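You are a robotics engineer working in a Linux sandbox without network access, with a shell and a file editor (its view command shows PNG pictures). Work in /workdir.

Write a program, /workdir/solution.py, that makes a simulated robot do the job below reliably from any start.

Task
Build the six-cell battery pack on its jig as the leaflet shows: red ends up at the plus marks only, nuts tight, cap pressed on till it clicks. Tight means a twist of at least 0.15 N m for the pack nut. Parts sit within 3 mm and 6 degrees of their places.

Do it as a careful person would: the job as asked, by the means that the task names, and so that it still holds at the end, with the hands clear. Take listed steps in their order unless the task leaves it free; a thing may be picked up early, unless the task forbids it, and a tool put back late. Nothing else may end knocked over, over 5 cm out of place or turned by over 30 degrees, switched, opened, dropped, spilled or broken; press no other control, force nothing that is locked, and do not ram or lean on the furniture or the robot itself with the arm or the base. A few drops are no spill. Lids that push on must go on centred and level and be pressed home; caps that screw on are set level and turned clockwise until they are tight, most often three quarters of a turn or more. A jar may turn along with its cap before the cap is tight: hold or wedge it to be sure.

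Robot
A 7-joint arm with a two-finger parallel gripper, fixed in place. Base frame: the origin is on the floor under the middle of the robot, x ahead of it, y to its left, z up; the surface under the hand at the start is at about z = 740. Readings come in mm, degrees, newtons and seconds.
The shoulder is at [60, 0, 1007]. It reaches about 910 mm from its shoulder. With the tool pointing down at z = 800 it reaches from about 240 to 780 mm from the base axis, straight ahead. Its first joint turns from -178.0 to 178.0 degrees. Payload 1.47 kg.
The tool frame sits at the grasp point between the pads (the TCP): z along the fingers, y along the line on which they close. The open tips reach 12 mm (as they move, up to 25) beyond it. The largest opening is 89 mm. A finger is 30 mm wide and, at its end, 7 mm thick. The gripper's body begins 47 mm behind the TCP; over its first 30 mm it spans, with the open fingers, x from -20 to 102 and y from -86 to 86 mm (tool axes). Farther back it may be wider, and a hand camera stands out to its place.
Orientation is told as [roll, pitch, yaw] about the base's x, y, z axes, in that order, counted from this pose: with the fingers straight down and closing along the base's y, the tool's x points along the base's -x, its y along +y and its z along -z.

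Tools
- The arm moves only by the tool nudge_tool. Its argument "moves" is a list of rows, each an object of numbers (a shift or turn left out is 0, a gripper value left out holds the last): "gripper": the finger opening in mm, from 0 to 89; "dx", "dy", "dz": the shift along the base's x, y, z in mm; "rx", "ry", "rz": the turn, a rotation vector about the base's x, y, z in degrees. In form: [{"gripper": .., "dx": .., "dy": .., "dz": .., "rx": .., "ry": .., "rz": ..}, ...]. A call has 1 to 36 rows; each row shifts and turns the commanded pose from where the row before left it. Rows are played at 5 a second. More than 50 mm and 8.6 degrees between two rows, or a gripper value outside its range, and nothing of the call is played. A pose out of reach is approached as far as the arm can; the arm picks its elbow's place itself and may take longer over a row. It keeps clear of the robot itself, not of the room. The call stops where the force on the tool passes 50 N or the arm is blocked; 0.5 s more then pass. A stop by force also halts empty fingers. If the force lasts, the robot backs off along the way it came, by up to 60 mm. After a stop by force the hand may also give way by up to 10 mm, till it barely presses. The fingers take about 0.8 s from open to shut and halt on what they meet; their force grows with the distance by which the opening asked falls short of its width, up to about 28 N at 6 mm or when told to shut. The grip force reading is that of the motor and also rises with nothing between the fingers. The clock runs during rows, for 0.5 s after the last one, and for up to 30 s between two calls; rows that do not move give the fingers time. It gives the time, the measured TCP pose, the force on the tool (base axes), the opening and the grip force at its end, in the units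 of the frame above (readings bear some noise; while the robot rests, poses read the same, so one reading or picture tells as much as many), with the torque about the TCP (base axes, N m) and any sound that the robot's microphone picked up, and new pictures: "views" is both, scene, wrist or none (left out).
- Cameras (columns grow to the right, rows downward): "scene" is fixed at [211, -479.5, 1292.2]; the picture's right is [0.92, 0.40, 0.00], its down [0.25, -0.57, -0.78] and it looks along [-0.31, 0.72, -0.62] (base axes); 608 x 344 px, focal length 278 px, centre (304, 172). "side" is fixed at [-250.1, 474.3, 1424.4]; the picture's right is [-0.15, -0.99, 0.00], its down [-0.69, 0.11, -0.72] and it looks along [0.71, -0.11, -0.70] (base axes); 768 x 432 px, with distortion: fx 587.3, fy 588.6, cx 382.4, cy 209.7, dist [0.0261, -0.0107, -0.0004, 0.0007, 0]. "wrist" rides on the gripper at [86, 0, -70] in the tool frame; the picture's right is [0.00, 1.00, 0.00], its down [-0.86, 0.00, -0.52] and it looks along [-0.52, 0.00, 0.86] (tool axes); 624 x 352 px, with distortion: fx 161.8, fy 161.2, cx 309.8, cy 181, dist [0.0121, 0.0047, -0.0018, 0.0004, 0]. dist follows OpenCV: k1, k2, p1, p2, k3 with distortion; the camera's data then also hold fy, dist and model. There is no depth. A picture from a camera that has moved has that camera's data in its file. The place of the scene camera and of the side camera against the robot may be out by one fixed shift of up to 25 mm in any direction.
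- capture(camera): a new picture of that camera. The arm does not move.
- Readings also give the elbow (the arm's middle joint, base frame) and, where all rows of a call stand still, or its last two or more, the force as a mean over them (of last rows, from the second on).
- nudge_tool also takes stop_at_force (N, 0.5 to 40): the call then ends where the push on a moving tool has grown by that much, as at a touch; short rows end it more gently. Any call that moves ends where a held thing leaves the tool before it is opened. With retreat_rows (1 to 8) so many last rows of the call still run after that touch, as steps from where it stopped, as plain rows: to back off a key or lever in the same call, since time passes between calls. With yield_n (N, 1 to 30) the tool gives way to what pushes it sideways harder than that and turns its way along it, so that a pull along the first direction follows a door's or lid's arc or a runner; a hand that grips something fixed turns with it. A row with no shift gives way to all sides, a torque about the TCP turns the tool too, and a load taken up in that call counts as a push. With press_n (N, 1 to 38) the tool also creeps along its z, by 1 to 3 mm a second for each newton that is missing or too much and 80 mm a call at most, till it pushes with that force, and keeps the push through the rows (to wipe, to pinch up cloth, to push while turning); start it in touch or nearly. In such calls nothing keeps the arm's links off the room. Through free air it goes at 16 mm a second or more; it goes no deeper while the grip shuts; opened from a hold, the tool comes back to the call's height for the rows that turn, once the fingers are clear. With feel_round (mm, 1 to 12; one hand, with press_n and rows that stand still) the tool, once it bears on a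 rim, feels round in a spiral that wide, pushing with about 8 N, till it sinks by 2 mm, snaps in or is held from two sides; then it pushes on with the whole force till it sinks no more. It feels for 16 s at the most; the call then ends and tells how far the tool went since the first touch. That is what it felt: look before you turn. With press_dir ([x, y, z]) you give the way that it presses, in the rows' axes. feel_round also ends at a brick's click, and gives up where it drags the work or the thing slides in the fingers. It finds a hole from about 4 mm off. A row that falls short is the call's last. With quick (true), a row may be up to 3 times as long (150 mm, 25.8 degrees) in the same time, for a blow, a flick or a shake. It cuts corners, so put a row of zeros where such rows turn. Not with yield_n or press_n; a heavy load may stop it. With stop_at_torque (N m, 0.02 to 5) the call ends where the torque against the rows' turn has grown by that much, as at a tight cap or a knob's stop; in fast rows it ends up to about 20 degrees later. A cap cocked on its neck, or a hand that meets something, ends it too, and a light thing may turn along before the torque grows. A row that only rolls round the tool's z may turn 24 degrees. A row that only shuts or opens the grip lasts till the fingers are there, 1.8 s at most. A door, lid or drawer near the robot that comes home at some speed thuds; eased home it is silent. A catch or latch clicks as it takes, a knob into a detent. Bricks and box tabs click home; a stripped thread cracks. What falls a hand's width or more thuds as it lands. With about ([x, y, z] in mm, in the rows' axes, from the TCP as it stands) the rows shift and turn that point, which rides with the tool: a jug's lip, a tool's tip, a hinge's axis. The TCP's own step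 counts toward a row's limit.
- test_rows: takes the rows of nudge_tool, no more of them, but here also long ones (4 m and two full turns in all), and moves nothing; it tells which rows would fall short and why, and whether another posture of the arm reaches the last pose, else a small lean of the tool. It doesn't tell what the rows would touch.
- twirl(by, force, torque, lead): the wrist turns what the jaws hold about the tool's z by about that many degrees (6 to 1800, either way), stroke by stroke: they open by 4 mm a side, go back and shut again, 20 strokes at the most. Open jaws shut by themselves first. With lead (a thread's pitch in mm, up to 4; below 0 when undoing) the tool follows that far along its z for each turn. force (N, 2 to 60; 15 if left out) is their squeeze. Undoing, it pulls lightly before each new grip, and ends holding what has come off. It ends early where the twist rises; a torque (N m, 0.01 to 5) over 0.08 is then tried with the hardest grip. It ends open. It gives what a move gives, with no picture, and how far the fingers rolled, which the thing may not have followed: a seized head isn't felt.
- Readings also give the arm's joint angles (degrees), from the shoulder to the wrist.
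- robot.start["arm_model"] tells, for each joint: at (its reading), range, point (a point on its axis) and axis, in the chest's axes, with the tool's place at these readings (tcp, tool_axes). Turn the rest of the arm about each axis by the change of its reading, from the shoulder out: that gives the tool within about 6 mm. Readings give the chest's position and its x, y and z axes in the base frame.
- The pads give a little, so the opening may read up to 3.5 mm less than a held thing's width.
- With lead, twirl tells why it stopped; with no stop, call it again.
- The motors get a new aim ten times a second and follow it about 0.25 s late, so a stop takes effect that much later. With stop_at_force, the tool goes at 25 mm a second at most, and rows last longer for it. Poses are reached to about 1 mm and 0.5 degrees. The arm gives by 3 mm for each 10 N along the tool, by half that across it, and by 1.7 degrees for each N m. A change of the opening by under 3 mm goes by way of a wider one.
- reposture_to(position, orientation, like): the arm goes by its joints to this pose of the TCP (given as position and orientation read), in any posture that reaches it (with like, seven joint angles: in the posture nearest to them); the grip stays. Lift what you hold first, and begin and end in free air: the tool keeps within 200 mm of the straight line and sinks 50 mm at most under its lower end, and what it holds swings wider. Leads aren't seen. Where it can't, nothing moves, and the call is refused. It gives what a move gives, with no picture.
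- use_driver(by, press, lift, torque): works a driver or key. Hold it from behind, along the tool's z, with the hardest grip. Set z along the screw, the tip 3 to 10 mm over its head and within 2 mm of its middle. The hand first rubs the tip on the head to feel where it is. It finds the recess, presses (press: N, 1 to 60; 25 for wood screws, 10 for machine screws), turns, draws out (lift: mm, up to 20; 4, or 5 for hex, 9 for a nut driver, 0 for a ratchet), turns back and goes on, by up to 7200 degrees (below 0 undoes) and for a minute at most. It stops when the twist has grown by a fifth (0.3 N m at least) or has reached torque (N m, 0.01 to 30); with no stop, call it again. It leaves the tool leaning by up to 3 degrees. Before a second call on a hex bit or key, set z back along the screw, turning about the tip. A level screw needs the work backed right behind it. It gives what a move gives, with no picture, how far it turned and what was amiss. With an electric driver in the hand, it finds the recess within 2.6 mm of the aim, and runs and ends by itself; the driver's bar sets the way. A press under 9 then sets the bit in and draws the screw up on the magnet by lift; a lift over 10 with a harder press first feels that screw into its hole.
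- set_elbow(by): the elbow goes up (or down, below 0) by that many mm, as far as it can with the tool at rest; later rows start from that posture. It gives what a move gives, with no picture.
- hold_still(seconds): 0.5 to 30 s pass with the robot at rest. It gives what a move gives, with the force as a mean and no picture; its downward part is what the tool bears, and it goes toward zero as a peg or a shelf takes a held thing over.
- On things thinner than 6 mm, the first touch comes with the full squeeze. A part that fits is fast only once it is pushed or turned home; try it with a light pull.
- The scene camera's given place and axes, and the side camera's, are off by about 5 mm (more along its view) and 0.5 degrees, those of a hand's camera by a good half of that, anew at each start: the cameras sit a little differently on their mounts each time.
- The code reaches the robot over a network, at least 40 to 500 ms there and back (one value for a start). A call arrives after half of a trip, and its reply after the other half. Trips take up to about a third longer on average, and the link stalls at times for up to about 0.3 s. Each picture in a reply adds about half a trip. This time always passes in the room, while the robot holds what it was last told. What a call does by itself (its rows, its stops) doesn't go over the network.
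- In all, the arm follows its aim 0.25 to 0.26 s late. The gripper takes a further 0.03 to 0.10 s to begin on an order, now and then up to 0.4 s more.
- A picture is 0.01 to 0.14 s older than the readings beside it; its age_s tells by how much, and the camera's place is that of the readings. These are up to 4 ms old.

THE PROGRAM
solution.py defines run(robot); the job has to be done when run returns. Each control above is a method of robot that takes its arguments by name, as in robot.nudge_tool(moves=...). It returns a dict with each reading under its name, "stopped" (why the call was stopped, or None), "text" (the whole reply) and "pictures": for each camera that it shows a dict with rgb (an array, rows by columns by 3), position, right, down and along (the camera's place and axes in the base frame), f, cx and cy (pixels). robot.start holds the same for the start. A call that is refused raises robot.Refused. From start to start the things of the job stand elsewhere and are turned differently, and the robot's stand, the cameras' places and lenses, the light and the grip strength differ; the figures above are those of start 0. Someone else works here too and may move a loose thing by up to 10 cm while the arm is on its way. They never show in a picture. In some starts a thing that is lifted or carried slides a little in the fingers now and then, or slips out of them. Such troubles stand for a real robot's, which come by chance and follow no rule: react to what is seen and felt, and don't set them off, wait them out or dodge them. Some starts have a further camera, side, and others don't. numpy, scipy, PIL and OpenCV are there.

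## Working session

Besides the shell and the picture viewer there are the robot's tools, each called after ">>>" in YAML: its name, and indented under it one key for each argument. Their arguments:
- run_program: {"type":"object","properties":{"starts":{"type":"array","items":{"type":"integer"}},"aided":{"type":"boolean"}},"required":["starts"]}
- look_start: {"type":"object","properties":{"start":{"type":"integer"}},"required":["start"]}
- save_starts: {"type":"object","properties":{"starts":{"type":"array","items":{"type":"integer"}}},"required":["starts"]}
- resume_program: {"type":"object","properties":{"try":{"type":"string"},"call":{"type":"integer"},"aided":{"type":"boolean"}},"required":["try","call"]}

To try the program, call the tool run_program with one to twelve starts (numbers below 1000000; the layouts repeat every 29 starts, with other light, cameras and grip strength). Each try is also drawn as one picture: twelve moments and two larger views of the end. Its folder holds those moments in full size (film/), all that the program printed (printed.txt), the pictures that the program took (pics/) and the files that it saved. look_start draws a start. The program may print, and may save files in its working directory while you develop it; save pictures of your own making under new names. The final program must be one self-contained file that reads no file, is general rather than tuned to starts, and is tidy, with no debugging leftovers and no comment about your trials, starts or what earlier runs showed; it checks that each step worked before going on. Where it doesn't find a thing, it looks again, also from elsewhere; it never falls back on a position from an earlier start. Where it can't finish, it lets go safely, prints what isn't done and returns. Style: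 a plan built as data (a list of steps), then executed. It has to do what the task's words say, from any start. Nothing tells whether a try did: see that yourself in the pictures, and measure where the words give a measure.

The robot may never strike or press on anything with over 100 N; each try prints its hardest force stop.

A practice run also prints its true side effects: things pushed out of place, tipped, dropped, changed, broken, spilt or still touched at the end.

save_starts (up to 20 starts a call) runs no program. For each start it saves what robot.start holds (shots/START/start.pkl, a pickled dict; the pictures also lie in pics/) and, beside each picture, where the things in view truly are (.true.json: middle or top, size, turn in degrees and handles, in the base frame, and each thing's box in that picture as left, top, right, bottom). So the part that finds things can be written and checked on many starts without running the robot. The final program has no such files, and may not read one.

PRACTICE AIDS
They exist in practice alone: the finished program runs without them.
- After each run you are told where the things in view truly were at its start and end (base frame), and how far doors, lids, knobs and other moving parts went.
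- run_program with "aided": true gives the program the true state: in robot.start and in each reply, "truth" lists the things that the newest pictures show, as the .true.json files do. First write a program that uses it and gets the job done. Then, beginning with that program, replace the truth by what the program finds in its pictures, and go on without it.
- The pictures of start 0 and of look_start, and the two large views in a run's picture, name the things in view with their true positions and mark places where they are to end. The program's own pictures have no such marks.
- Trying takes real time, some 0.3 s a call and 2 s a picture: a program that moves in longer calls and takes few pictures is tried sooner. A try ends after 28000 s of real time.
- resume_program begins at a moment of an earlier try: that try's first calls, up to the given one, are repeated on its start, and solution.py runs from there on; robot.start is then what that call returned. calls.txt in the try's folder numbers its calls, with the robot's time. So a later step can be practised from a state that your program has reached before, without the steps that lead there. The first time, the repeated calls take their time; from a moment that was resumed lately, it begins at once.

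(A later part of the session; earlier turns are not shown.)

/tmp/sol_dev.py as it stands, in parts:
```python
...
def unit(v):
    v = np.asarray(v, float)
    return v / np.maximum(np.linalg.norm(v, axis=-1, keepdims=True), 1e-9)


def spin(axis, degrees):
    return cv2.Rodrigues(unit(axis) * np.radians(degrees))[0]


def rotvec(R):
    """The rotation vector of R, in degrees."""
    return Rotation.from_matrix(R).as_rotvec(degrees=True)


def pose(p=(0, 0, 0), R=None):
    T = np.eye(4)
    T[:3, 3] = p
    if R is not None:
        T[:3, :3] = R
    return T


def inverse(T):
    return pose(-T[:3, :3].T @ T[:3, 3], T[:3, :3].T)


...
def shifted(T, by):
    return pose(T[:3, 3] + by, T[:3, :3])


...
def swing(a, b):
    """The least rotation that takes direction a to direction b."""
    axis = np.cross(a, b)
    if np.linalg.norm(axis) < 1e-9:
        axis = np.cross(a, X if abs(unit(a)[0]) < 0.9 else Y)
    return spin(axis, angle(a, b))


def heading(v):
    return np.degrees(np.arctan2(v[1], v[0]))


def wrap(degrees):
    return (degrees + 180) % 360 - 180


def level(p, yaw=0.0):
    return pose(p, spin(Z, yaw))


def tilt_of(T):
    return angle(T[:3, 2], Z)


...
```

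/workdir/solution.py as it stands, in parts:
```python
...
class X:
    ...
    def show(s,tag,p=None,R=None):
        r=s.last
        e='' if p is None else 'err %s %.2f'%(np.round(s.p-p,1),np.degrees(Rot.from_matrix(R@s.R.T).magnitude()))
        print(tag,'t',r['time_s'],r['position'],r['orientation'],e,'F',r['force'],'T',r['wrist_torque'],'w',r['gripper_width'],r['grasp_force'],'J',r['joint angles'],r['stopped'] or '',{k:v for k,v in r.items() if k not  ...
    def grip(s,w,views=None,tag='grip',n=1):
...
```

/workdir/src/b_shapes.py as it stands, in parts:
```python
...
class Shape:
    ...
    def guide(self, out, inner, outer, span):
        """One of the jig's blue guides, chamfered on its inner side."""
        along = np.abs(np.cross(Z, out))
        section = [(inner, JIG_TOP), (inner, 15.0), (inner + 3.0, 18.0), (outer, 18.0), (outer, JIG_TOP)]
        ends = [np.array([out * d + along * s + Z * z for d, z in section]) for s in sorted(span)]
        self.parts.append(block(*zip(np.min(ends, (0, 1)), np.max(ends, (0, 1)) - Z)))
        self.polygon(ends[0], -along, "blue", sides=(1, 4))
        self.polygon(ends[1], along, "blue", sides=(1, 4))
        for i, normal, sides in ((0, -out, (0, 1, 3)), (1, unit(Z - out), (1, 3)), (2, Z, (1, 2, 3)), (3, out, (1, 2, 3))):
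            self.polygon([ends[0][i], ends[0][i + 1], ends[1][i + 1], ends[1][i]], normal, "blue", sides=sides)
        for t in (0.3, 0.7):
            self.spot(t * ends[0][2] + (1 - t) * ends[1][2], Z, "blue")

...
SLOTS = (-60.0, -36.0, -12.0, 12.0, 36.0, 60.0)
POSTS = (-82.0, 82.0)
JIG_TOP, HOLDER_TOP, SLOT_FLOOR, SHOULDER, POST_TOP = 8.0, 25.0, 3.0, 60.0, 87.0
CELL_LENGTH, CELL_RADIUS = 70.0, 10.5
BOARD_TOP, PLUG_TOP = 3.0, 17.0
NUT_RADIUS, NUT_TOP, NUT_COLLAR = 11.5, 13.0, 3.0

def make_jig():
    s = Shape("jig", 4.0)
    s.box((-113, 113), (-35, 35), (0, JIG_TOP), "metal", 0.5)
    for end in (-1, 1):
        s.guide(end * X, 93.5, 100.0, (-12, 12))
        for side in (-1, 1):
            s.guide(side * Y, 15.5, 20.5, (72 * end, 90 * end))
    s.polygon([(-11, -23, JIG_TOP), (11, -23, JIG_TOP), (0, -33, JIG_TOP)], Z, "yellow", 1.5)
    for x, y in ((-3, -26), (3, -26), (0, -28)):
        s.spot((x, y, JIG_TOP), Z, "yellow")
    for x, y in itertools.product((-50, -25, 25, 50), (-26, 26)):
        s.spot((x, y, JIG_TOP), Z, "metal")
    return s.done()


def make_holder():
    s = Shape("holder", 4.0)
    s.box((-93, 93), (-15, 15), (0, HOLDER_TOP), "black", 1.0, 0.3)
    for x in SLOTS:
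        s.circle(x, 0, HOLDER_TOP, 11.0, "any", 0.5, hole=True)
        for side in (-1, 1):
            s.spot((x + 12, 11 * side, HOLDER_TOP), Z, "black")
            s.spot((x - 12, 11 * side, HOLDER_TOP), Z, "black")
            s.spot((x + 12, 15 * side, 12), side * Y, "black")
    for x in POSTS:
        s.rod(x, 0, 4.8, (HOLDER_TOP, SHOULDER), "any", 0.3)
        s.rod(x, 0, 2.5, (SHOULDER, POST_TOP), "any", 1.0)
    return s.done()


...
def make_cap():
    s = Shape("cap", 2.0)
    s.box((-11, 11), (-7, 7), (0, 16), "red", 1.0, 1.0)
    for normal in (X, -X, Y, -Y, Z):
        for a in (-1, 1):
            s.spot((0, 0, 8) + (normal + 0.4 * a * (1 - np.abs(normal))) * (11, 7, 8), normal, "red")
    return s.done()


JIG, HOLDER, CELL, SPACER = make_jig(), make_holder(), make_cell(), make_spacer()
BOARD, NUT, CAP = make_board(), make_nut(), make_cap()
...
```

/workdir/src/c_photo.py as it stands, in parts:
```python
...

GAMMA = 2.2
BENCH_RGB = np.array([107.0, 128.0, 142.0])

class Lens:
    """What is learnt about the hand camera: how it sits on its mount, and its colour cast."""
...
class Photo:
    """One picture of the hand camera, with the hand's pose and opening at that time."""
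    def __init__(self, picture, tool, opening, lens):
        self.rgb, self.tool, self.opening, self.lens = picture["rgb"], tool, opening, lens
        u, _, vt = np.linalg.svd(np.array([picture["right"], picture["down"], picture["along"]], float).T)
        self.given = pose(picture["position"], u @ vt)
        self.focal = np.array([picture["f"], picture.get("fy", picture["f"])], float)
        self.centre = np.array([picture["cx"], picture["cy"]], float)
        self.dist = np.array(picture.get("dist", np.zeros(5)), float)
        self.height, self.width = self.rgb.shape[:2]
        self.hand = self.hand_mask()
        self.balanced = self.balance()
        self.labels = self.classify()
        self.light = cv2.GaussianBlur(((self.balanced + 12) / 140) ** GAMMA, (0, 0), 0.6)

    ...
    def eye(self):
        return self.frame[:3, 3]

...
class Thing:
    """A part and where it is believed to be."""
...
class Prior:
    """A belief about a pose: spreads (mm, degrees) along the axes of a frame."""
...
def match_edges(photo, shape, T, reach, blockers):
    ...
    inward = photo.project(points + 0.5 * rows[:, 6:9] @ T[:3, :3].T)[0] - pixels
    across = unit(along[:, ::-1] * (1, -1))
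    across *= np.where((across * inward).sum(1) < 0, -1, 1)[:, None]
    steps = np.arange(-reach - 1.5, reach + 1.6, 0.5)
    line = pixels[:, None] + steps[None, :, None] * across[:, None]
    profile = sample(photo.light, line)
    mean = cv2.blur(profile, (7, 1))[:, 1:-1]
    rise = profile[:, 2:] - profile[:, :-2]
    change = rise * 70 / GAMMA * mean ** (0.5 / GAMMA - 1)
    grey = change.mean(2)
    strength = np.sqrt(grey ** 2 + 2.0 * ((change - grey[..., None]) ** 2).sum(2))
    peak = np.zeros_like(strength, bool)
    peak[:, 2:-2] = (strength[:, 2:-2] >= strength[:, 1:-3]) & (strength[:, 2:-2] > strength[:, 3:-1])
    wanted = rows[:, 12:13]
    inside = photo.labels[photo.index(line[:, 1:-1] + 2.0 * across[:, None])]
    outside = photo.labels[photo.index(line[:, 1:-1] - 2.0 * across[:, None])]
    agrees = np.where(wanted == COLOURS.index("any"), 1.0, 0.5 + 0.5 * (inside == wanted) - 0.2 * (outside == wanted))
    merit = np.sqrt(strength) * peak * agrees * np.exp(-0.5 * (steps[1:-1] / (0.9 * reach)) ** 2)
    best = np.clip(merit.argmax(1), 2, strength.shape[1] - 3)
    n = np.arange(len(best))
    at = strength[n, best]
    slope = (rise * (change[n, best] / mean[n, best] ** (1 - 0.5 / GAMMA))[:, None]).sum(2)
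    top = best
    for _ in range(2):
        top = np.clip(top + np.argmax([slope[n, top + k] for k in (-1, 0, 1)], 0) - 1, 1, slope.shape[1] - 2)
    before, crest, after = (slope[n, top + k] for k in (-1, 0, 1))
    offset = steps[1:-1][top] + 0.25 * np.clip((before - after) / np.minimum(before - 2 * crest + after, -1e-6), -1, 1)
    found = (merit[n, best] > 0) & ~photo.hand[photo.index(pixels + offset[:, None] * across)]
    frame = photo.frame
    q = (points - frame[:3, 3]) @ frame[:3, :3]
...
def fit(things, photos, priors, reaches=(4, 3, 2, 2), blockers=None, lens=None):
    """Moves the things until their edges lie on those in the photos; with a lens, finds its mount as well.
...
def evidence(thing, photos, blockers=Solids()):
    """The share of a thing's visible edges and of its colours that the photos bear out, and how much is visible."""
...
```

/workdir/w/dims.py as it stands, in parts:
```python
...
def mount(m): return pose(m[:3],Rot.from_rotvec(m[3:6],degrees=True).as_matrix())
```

View /workdir/w/a.png

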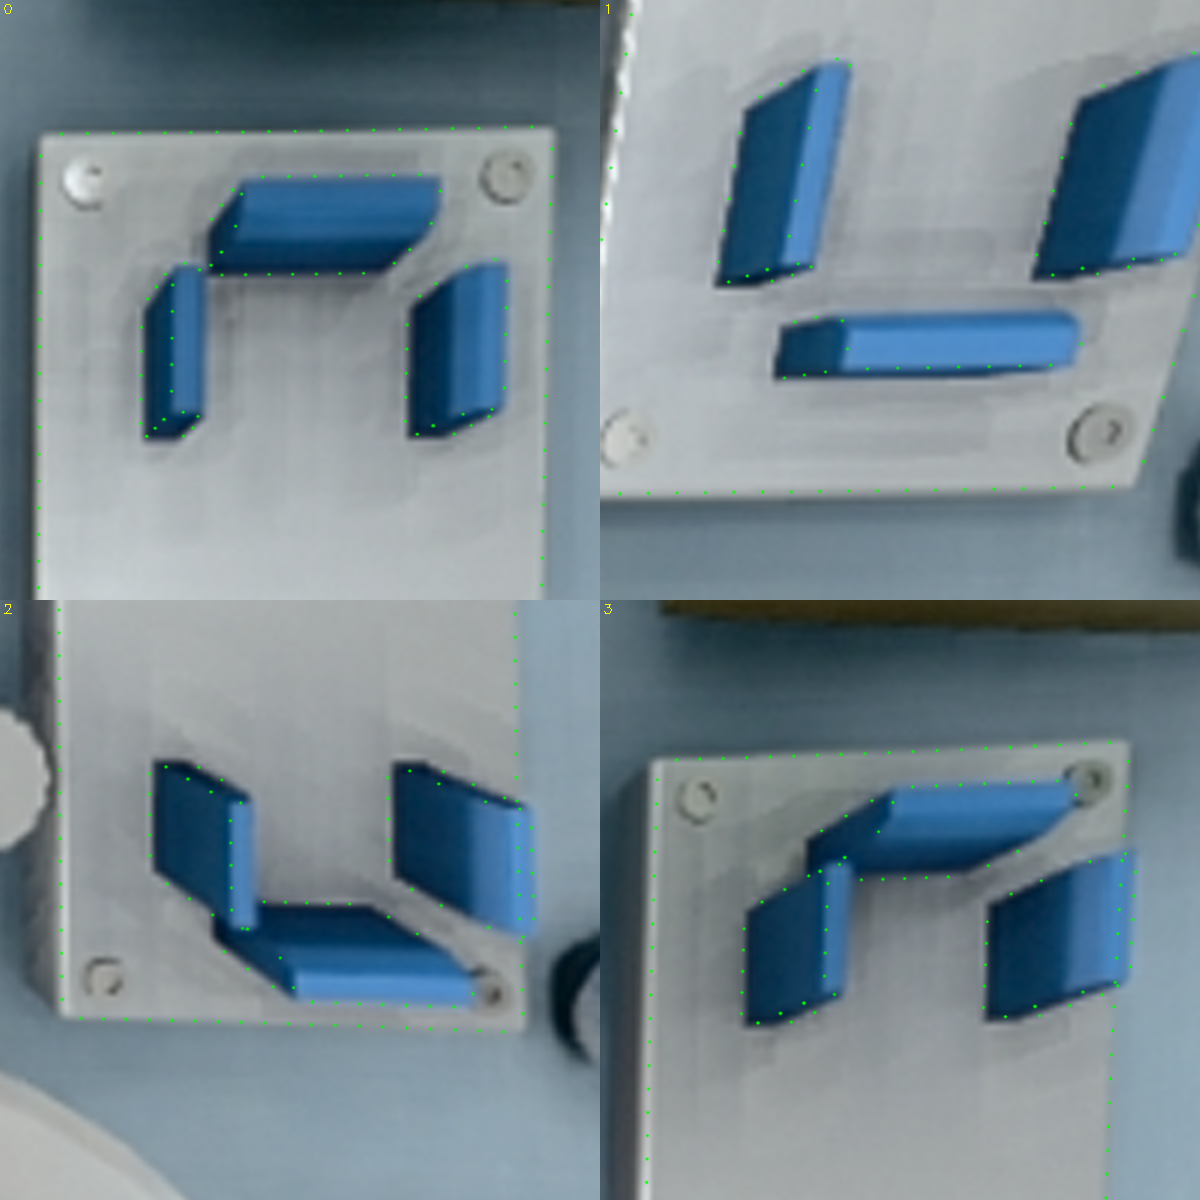

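```bash
cd /workdir/src; python3 - <<'E'
s=open('c_photo.py').read()
s=s.replace('GAMMA = 2.2\n','').replace('** GAMMA','** 2.2').replace('70 / GAMMA * mean ** (0.5 / GAMMA - 1)','32 * mean ** -0.77').replace('(1 - 0.5 / GAMMA)','0.77')
open('c_photo.py','w').write(s)
s=open('b_shapes.py').read()
s=s.replace('(inner, 15.0), (inner + 3.0, 18.0), (outer, 18.0)','(inner, 16.5), (inner + 2.0, 20.0), (outer, 20.0)').replace('unit(Z - out)','unit(Z - 1.7 * out)')
s=s.replace('(-113, 113), (-35, 35)','(-112.6, 112.6), (-34.5, 34.5)').replace('93.5, 100.0','93.5, 99.5').replace('(72 * end, 90 * end)','(71 * end, 89 * end)').replace('(-11, -23, JIG_TOP), (11, -23,','(-12.5, -23, JIG_TOP), (12.5, -23,')
s=s.replace('8.0, 25.0, 3.0, 60.0','8.0, 26.2, 3.0, 60.0').replace('70.0, 10.5','70.0, 10.3').replace('HOLDER_TOP, 11.0','HOLDER_TOP, 11.6').replace('3.0, 17.0','2.8, 16.5').replace('11.5, 13.0, 3.0','12.0, 13.0, 3.0').replace('(-11, 11), (-7, 7), (0, 16)','(-10.8, 10.8), (-6.8, 6.8), (0, 15.6)')
open('b_shapes.py','w').write(s)
E
cat > d_arm.py <<'E'


# ---------------------------------------------------------------- the arm

TOOL_DOWN = np.diag([-1.0, 1.0, -1.0])
CAMERA = np.array([86.0, 0.0, -70.0])


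class Trouble(Exception):
    """A step didn't go as intended."""


def hand_axes(bearing, pitch=0.0, roll=0.0):
    """Tool axes with the camera toward the bearing; pitch lifts the camera (31 makes it look straight down)."""
    return spin(Z, bearing + 180) @ spin(Y, pitch) @ spin(X, roll) @ TOOL_DOWN


class Kinematics:
    def __init__(self, start):
        model = start["arm_model"]
        chest = np.array(start["chest position"], float)
        self.at = np.array(model["at"], float)
        self.range = np.array(model["range"], float)
        self.points = np.array(model["point"], float) + chest
        self.axes = unit(model["axis"])
        u, _, vt = np.linalg.svd(np.array(model["tool_axes"], float).T)
        self.tcp = pose(np.array(model["tcp"]) + chest, u @ vt)
        self.shoulder = self.points[0]
        self.cross = np.array([np.cross(np.eye(3), a) for a in self.axes])

    def forward(self, joints):
        """Tool poses, and the joints' points and axes, for rows of joint angles."""
        turns = np.radians(joints - self.at)
        R, p = np.tile(np.eye(3), (len(joints), 1, 1)), np.zeros((len(joints), 3))
        points, axes = [], []
        for i, K in enumerate(self.cross):
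            points.append(R @ self.points[i] + p)
            axes.append(R @ self.axes[i])
            a = turns[:, i, None, None]
            R = R @ (np.eye(3) + np.sin(a) * K + (1 - np.cos(a)) * (K @ K))
            p = points[-1] - R @ self.points[i]
        return R @ self.tcp[:3, :3], R @ self.tcp[:3, 3] + p, np.stack(points, 1), np.stack(axes, 1)

    def bearing(self, p):
        return heading(p[:2] - self.shoulder[:2])

    def solve(self, poses):
        """Elbow-up joint angles for the poses, and how many degrees each has to spare (below 0: out of reach)."""
        poses = np.array(poses).reshape(-1, 4, 4)
        wrist = poses[:, :3, 3] - 150 * poses[:, :3, 2] - self.shoulder
        joints = np.tile([0.0, 10.0, 0.0, 110.0, 0.0, 60.0, 0.0], (len(poses), 1))
        joints[:, 0] = np.degrees(np.arctan2(wrist[:, 1], wrist[:, 0]))
        joints[:, 6] = wrap(joints[:, 0] - np.degrees(np.arctan2(poses[:, 1, 0], poses[:, 0, 0])))
        free = [0, 1, 3, 4, 5, 6]
        for _ in range(25):
            R, p, points, axes = self.forward(joints)
            miss = np.c_[(poses[:, :3, 3] - p) / 300, Rotation.from_matrix(poses[:, :3, :3] @ R.transpose(0, 2, 1)).as_rotvec()]
            J = np.concatenate([np.cross(axes, p[:, None] - points) / 300, axes], 2)[:, free]
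            step = np.linalg.solve(J @ J.transpose(0, 2, 1) + 1e-3 * np.eye(6), J @ miss[..., None])[..., 0]
            joints[:, free] += np.degrees(step / np.maximum(1, np.abs(step).max(1, keepdims=True) / 0.4))
        joints[:, 6] = wrap(joints[:, 6])
        spare = np.minimum(joints - self.range[:, 0], self.range[:, 1] - joints)
        spare[:, 3] = np.minimum(joints[:, 3] - 25, spare[:, 3] + 5)
        return joints, np.where(np.linalg.norm(miss, axis=1) < 0.004, spare.min(1), -90)

    def split(self, T):
        """A tool pose as a lean (rotation vector) and a camera bearing counted from the outward direction."""
        lean = swing(-Z, T[:3, 2])
        return rotvec(lean), wrap(heading(lean.T @ T[:3, 0]) - self.bearing(T[:3, 3]))

    def between(self, A, B, step=40.0, turn=7.5):
        """Poses from A to B on a straight line; the wrist turns the way round that keeps off its stop."""
        (lean_a, roll_a), (lean_b, roll_b) = self.split(A), self.split(B)
        start = self.bearing(A[:3, 3]) + roll_a
        sweep = wrap(self.bearing(B[:3, 3]) - self.bearing(A[:3, 3])) + roll_b - roll_a
        if abs(wrap(sweep)) < 20:
            sweep = wrap(sweep)
        n = int(np.ceil(max(1, gap(A, B)[0] / step, (abs(sweep) + np.linalg.norm(lean_b - lean_a)) / turn)))
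        return [pose(A[:3, 3] + t * (B[:3, 3] - A[:3, 3]),
                     cv2.Rodrigues(np.radians(lean_a + t * (lean_b - lean_a)))[0] @ hand_axes(start + t * sweep))
                for t in np.arange(1, n + 1) / n]


class Arm:
    """The robot's controls, with the pose last commanded kept beside the pose read."""

    def __init__(self, robot):
        self.robot = robot
        self.reading = robot.start
        self.kinematics = Kinematics(robot.start)
        self.lens = Lens()
        self.aim, self.trust = self.tool, 1
        self.heard = ""

    @property
    def tool(self):
        R = Rotation.from_euler("xyz", self.reading["orientation"], degrees=True).as_matrix()
        return pose(self.reading["position"], R @ TOOL_DOWN)

    @property
    def opening(self):
        return self.reading["gripper_width"]

    def call(self, name, **arguments):
        try:
            reply = getattr(self.robot, name)(**arguments)
        except self.robot.Refused as refusal:
            raise Trouble(f"{name} was refused: {refusal}") from None
        if "position" in reply:
            self.reading = reply
            self.heard += " ".join(line for line in reply["text"].splitlines() if line.startswith("sound"))
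        return reply

    def lose_aim(self):
        self.aim, self.trust = self.tool, 1

    def photo(self, reply=None):
        reply = reply or self.call("capture", camera="wrist")
        return Photo(reply["pictures"]["wrist"], self.tool, self.opening, self.lens)

    def rows(self, poses):
        rows = []
        for A, B in zip([self.aim] + poses, poses):
            values = np.r_[B[:3, 3] - A[:3, 3], rotvec(B[:3, :3] @ A[:3, :3].T)]
            rows.append(dict(zip(("dx", "dy", "dz", "rx", "ry", "rz"), map(float, values.round(4)))))
        return rows

    def follow(self, poses, grip=None, **options):
        """Plays the poses in order; tells whether the last was reached without a stop."""
        for first in range(0, len(poses), 36):
            part = poses[first:first + 36]
            rows = self.rows(part)
            if grip is not None:
                rows[0]["gripper"] = float(grip)
            reply = self.call("nudge_tool", moves=rows, **options)
            if reply["stopped"] or "out of reach" in reply["text"]:
                nearest = min([self.aim] + part, key=lambda T: gap(T, self.tool)[0] + gap(T, self.tool)[1])
                way = unit(part[-1][:3, 3] - self.aim[:3, 3])
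                self.aim = shifted(nearest, way * (way @ (self.tool[:3, 3] - nearest[:3, 3])))
                if not reply["stopped"] or max(gap(self.aim, self.tool)) > 3:
                    self.lose_aim()
                return False
            self.aim = part[-1]
        return True

    def line(self, target, step=40.0, rest=0, **options):
        return self.follow(self.kinematics.between(self.aim, target, step) + [target] * rest, **options)

    def grip(self, opening, rows=1):
        self.call("nudge_tool", moves=[{"gripper": float(opening)}] * rows)
        return self.opening
E
cd ../w; cat > hook.py <<'E'


import pickle as _pickle
class Spy:
    """dev only: logs every call"""
    def __init__(s,robot):
        s._r=robot; s.start=robot.start; s.Refused=robot.Refused; s.log=[('start',robot.start)]; s.tag=''; s.verbose=False
    def __getattr__(s,name):
        f=getattr(s._r,name)
        def g(**k):
            r=f(**k); r['_call']=(name,{a:b for a,b in k.items() if a!='moves'},len(k.get('moves',[]))); s.log.append((s.tag,r))
            if s.verbose and 'position' in r:
                std=('time_s','position','orientation','force','wrist_torque','gripper_width','grasp_force','joint angles','stopped','text','pictures','elbow','chest position','chest axes','truth','arm_model','_call','mean force',"joints allow a turn about the tool's z of")
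                print('#%d'%(len(s.log)-1),s.tag,name[:5],r['time_s'],r['position'],r['orientation'],'F',r.get('mean force',r['force']),'T',r['wrist_torque'],'w',r['gripper_width'],r['grasp_force'],(r['stopped'] or '')[:70],{a:b for a,b in r.items() if a not in std} or '')
            return r
        return g
    def save(s): _pickle.dump(s.log,open('log.pkl','wb'))
def desc(T): return '%s yaw %.2f tilt %.2f'%(np.round(T[:3,3],2),heading(T[:3,0]),tilt_of(T))
def run(robot):
    spy=Spy(robot)
    try: experiment(spy)
    finally: spy.save()
E
cat > mk.sh <<'E'
#!/bin/bash
cat /workdir/src/*.py /workdir/w/hook.py /workdir/w/$1 > /workdir/solution.py
E
chmod +x mk.sh; cat > e4.py <<'E'
def experiment(spy):
    arm=Arm(spy); K=arm.kinematics
    def look(c,b,pitch=30):
        R=hand_axes(b,pitch); arm.line(pose(np.array(c,float)-R@CAMERA,R),rest=1); return arm.photo()
    T=pose((340,380,1000),hand_axes(135,0)); q,sp=K.solve(T); print(np.round(q),sp)
    r=arm.call('reposture_to',position=[340,380,1000],orientation=[0,0,-45],like=q[0].tolist()); print(r['text']); arm.aim=T
    P=[look((300,420,1010),135),look((280,400,930),135,15),look((330,330,920),135,35),look((380,400,1010),45,10),look((400,360,1010),-45),look((380,330,930),-45,15),look((330,420,940),-45,35),look((250,500,950),-45,35)]
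    print(arm.reading['joint angles'],np.round(K.solve(arm.aim)[0]))
    jig=Thing(JIG,level((342.7,399.6,740),-45)); holder=Thing(HOLDER,level((413,462,740),134)); spacer=Thing(SPACER,level((254,302,755),-47)); board=Thing(BOARD,level((209,259,755),-47))
    cells=[Thing(CELL,level(p)) for p in((341,594,775),(231,642,775),(173,461,780))]+[Thing(CELL,pose(p,spin(X,180))) for p in ((136,498,780),(209,498,780),(246,535,780))]
    nuts=[Thing(NUT,level((545,406,740)))]; cap=Thing(CAP,level((425,131,740),-177))
    th=[jig,holder,spacer,board]+cells+nuts
    print(fit(th,P,[Prior(t.T,(5,5,2),(.2,.2,3)) for t in th],(6,5,4,3,2,2,2),lens=arm.lens)[-7:].round(3),arm.lens.mount[:3,3],rotvec(arm.lens.mount[:3,:3]))
    for t in th: print(t.shape.name,desc(t.T),np.round(evidence(t,P),2))
    spy.verbose=True
    def up(z=900): arm.line(pose(np.r_[arm.aim[:2,3],z],arm.aim[:3,:3]))
    def over(T,z=900,**k): up(z); arm.line(pose(np.r_[T[:2,3],z],T[:3,:3]),**k)
    def inhand(t,G,target=None):
        ph=arm.photo(); t.T=ph.tool@inverse(G); T0=t.T
        fit([t],[ph],[Prior(T0,(2,.5,2),(1,3,1),ph.tool[:3,:3])],(5,4,3,2,2))
        print('inhand',t.shape.name,np.round(ph.tool[:3,:3].T@(t.T[:3,3]-T0[:3,3]),2),np.round(ph.tool[:3,:3].T@rotvec(t.T[:3,:3]@T0[:3,:3].T),2),np.round(evidence(t,[ph]),2))
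        return inverse(t.T)@ph.tool
    def pick(t,G,w):
        T=t.T@G; spy.tag='pick '+t.shape.name; spy.verbose=False
        over(T,grip=w); arm.line(shifted(T,25*Z)); arm.line(T,step=5,stop_at_force=4); G=inverse(t.T)@arm.tool; spy.verbose=True; arm.grip(0,2); spy.verbose=False
        arm.line(shifted(T,25*Z),step=8); up(); return inhand(t,G)
    def put(t,G,goal,entry,w):
        spy.tag='put '+t.shape.name
        over(goal@G); arm.line(shifted(goal@G,(entry+8)*Z)); G=inhand(t,G); T=goal@G; print('target',np.round(T[:3,3],1)); spy.verbose=True
        arm.line(shifted(T,(entry+3)*Z),step=2)
        arm.line(shifted(T,-3*Z),step=2,stop_at_force=6); print('  err',np.round(arm.tool[:3,3]-T[:3,3],1))
        if arm.tool[2,3]-T[2,3]>3:
            arm.photo()
            arm.follow([arm.aim]*3,press_n=10,feel_round=3,press_dir=[0,0,-1]); arm.lose_aim(); print('  err',np.round(arm.tool[:3,3]-T[:3,3],1))
        arm.photo(); arm.grip(w); spy.verbose=False; up(); t.T=goal; ph=arm.photo()
        fit([t],[ph],[Prior(goal,2,1)],(4,3,2,2)); print('placed',desc(inverse(jig.T)@t.T),np.round(evidence(t,[ph]),2))
    G=pose((0,0,10+25),hand_axes(0,12))
    G=pick(holder,G,50); put(holder,G,jig.T@pose((0,0,8)),12,45)
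    for c,sl in zip(cells,(0,2,4,1,3,5)):
        flip=c.T[2,2]<0; F=pose(R=spin(X,180)) if flip else np.eye(4)
        c.T=level(c.T[:3,3],-45)@F
        G=pick(c,inverse(F)@pose((0,0,35),hand_axes(0,0)),40); put(c,G,jig.T@pose((SLOTS[sl],0,8+3+35))@F,23,30)
    print('CALLS',len(spy.log)-1)
    G=pick(spacer,pose((0,0,25),hand_axes(0,0)),48); put(spacer,G,jig.T@pose((0,0,8+60)),27,45)
    print('CALLS',len(spy.log)-1)
    G=pick(board,pose((0,0,25+5),hand_axes(0,0)),25); put(board,G,jig.T@pose((0,0,8+73)),14,25)
    spy.call=None; arm.call('capture',camera='side')
E
./mk.sh e4.py
```

```text
(no output)
```

>>> run_program:
  starts: [0]

```text
start 0: the program ran to its end; ended at 281 s after 190 calls; force stops 0; side effects: none; picture: runs/007_start0/film.png
truly, at the start (base frame, mm): cell holder middle [413.0, 462.0, 783.0], turned 134.0 degrees; battery cell middle [136.0, 498.0, 780.0], turned -45.0 degrees; battery cell middle [173.0, 461.0, 780.0], turned -45.0 degrees; battery cell middle [231.0, 642.0, 775.0], turned -150.0 degrees; battery cell middle [209.0, 498.0, 780.0], turned -45.0 degrees; battery cell middle [341.0, 594.0, 775.0], turned 63.0 degrees; battery cell middle [246.0, 535.0, 780.0], turned -45.0 degrees; cell spacer middle [254.0, 302.0, 760.0], turned -47.0 degrees; contact board middle [209.0, 259.0, 763.0], turned -47.0 degrees; pack nut middle [423.0, 276.0, 747.0], turned -124.0 degrees; pack nut middle [545.0, 406.0, 746.0], turned -143.0 degrees; connector cap middle [425.0, 131.0, 748.0], turned -177.0 degrees; red motor arm middle [493.0, 44.0, 770.0], turned -45.0 degrees; yellow motor arm middle [539.0, 90.0, 770.0], turned -45.0 degrees; nut board middle [454.0, 253.0, 747.0], turned -45.0 degrees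; yellow propeller middle [593.0, 143.0, 750.0], turned -47.0 degrees
truly, at the end (base frame, mm): cell holder middle [343.0, 399.0, 791.0], turned -45.0 degrees; battery cell middle [317.0, 424.0, 787.0], turned -45.0 degrees; battery cell middle [369.0, 373.0, 787.0], turned -45.0 degrees; battery cell middle [335.0, 408.0, 787.0], turned -149.0 degrees; battery cell middle [351.0, 391.0, 787.0], turned -45.0 degrees; battery cell middle [301.0, 442.0, 787.0], turned 62.0 degrees; battery cell middle [386.0, 357.0, 787.0], turned -45.0 degrees; cell spacer middle [343.0, 399.0, 815.0], turned -45.0 degrees; contact board middle [344.0, 399.0, 831.0], turned -45.0 degrees; pack nut middle [423.0, 276.0, 747.0], turned -124.0 degrees; pack nut middle [545.0, 406.0, 746.0], turned -143.0 degrees; connector cap middle [425.0, 131.0, 748.0], turned -177.0 degrees; pack parts board middle [231.0, 280.0, 747.0], turned -47.0 degrees; nut board middle [454.0, 253.0, 747.0], turned -45.0 degrees; cell stand middle [191.0, 516.0, 750.0], turned -45.0 degrees; battery pack leaflet middle [472.0, 691.0, 873.0], turned -35.0 degrees
9 831.7]
#162 put spacer nudge 241.5 [344.3, 398.7, 861.0] [-0.1, -0.5, 134.8] F [0.2, -0.4, 0.3] T [-0.01, 0.02, 0.0] w 29.9 28.0  
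#163 put spacer nudge 244.3 [344.3, 399.2, 847.6] [-0.2, -0.1, 134.8] F [0.0, -0.6, 0.6] T [-0.01, -0.02, 0.0] w 29.9 27.7 stopped in row 10: the force on the tool changed by as much as was ask {'stopped in row 10': "the force on the tool changed by as much as was asked; the commanded pose now lies on the row's line, as far along as the tool got"}
  err [ 0.2  0.3 15.9]
#165 put spacer nudge 250.5 [342.7, 399.1, 834.6] [-0.4, -0.2, 135.1] F [-0.63, -0.85, 6.46] T [0.08, 0.06, -0.01] w 29.9 27.9 stopped in row 3: it sank and bears again, or is held from two sides;  {'the tool went since the first touch': [-1.9, -0.4, -13.0], 'stopped in row 3': 'it sank and bears again, or is held from two sides; the commanded pose is now the measured one'}
  err [-1.4  0.2  2.9]
#167 put spacer nudge 252.1 [342.8, 399.1, 834.5] [-0.4, -0.2, 135.2] F [0.04, -0.16, 0.25] T [0.02, -0.02, -0.02] w 44.6 0.1  
placed [-1.05 -0.63 68.11] yaw 0.34 tilt 1.09 [  0.53   0.99 197.6 ]
CALLS 169
#174 pick board nudge 261.1 [207.9, 258.8, 785.0] [0.3, -0.1, 133.4] F [0.0, 0.08, 0.14] T [0.02, -0.01, 0.01] w 7.9 28.3  
inhand board [-0.12  0.86 -0.84] [0.25 0.07 0.13] [  0.87   0.73 100.54]
inhand board [-0.49  0.27  0.93] [ 0.14 -0.08 -0.14] [  0.88   0.92 100.05]
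target [343.5 399.9 850.3]
#182 put board nudge 271.6 [344.2, 400.2, 867.6] [0.8, -0.1, 135.1] F [-0.3, 0.2, -0.5] T [-0.02, 0.01, -0.04] w 7.9 27.4  
#183 put board nudge 273.2 [344.0, 400.0, 864.3] [0.9, -0.1, 135.1] F [-0.6, -0.3, -0.1] T [-0.04, 0.03, -0.06] w 7.9 28.0 stopped in row 4: the force on the tool changed by as much as was aske {'stopped in row 4': "the force on the tool changed by as much as was asked; the commanded pose now lies on the row's line, as far along as the tool got"}
  err [ 0.5  0.1 14. ]
#185 put board nudge 277.2 [343.7, 399.0, 853.0] [0.4, -0.2, 135.1] F [-1.93, -0.13, 5.57] T [0.03, 0.02, -0.01] w 7.9 27.8 stopped in row 3: it sank and bears again, or is held from two sides;  {'the tool went since the first touch': [-0.7, -1.3, -11.6], 'stopped in row 3': 'it sank and bears again, or is held from two sides; the commanded pose is now the measured one'}
  err [ 0.2 -0.9  2.7]
#187 put board nudge 279.2 [343.9, 399.2, 853.0] [0.4, -0.2, 135.1] F [-0.29, 0.15, 0.11] T [0.01, -0.03, 0.04] w 24.9 0.0  
placed [ 0.75 -0.19 84.15] yaw 0.02 tilt 0.29 [  0.89   0.94 181.44]
```

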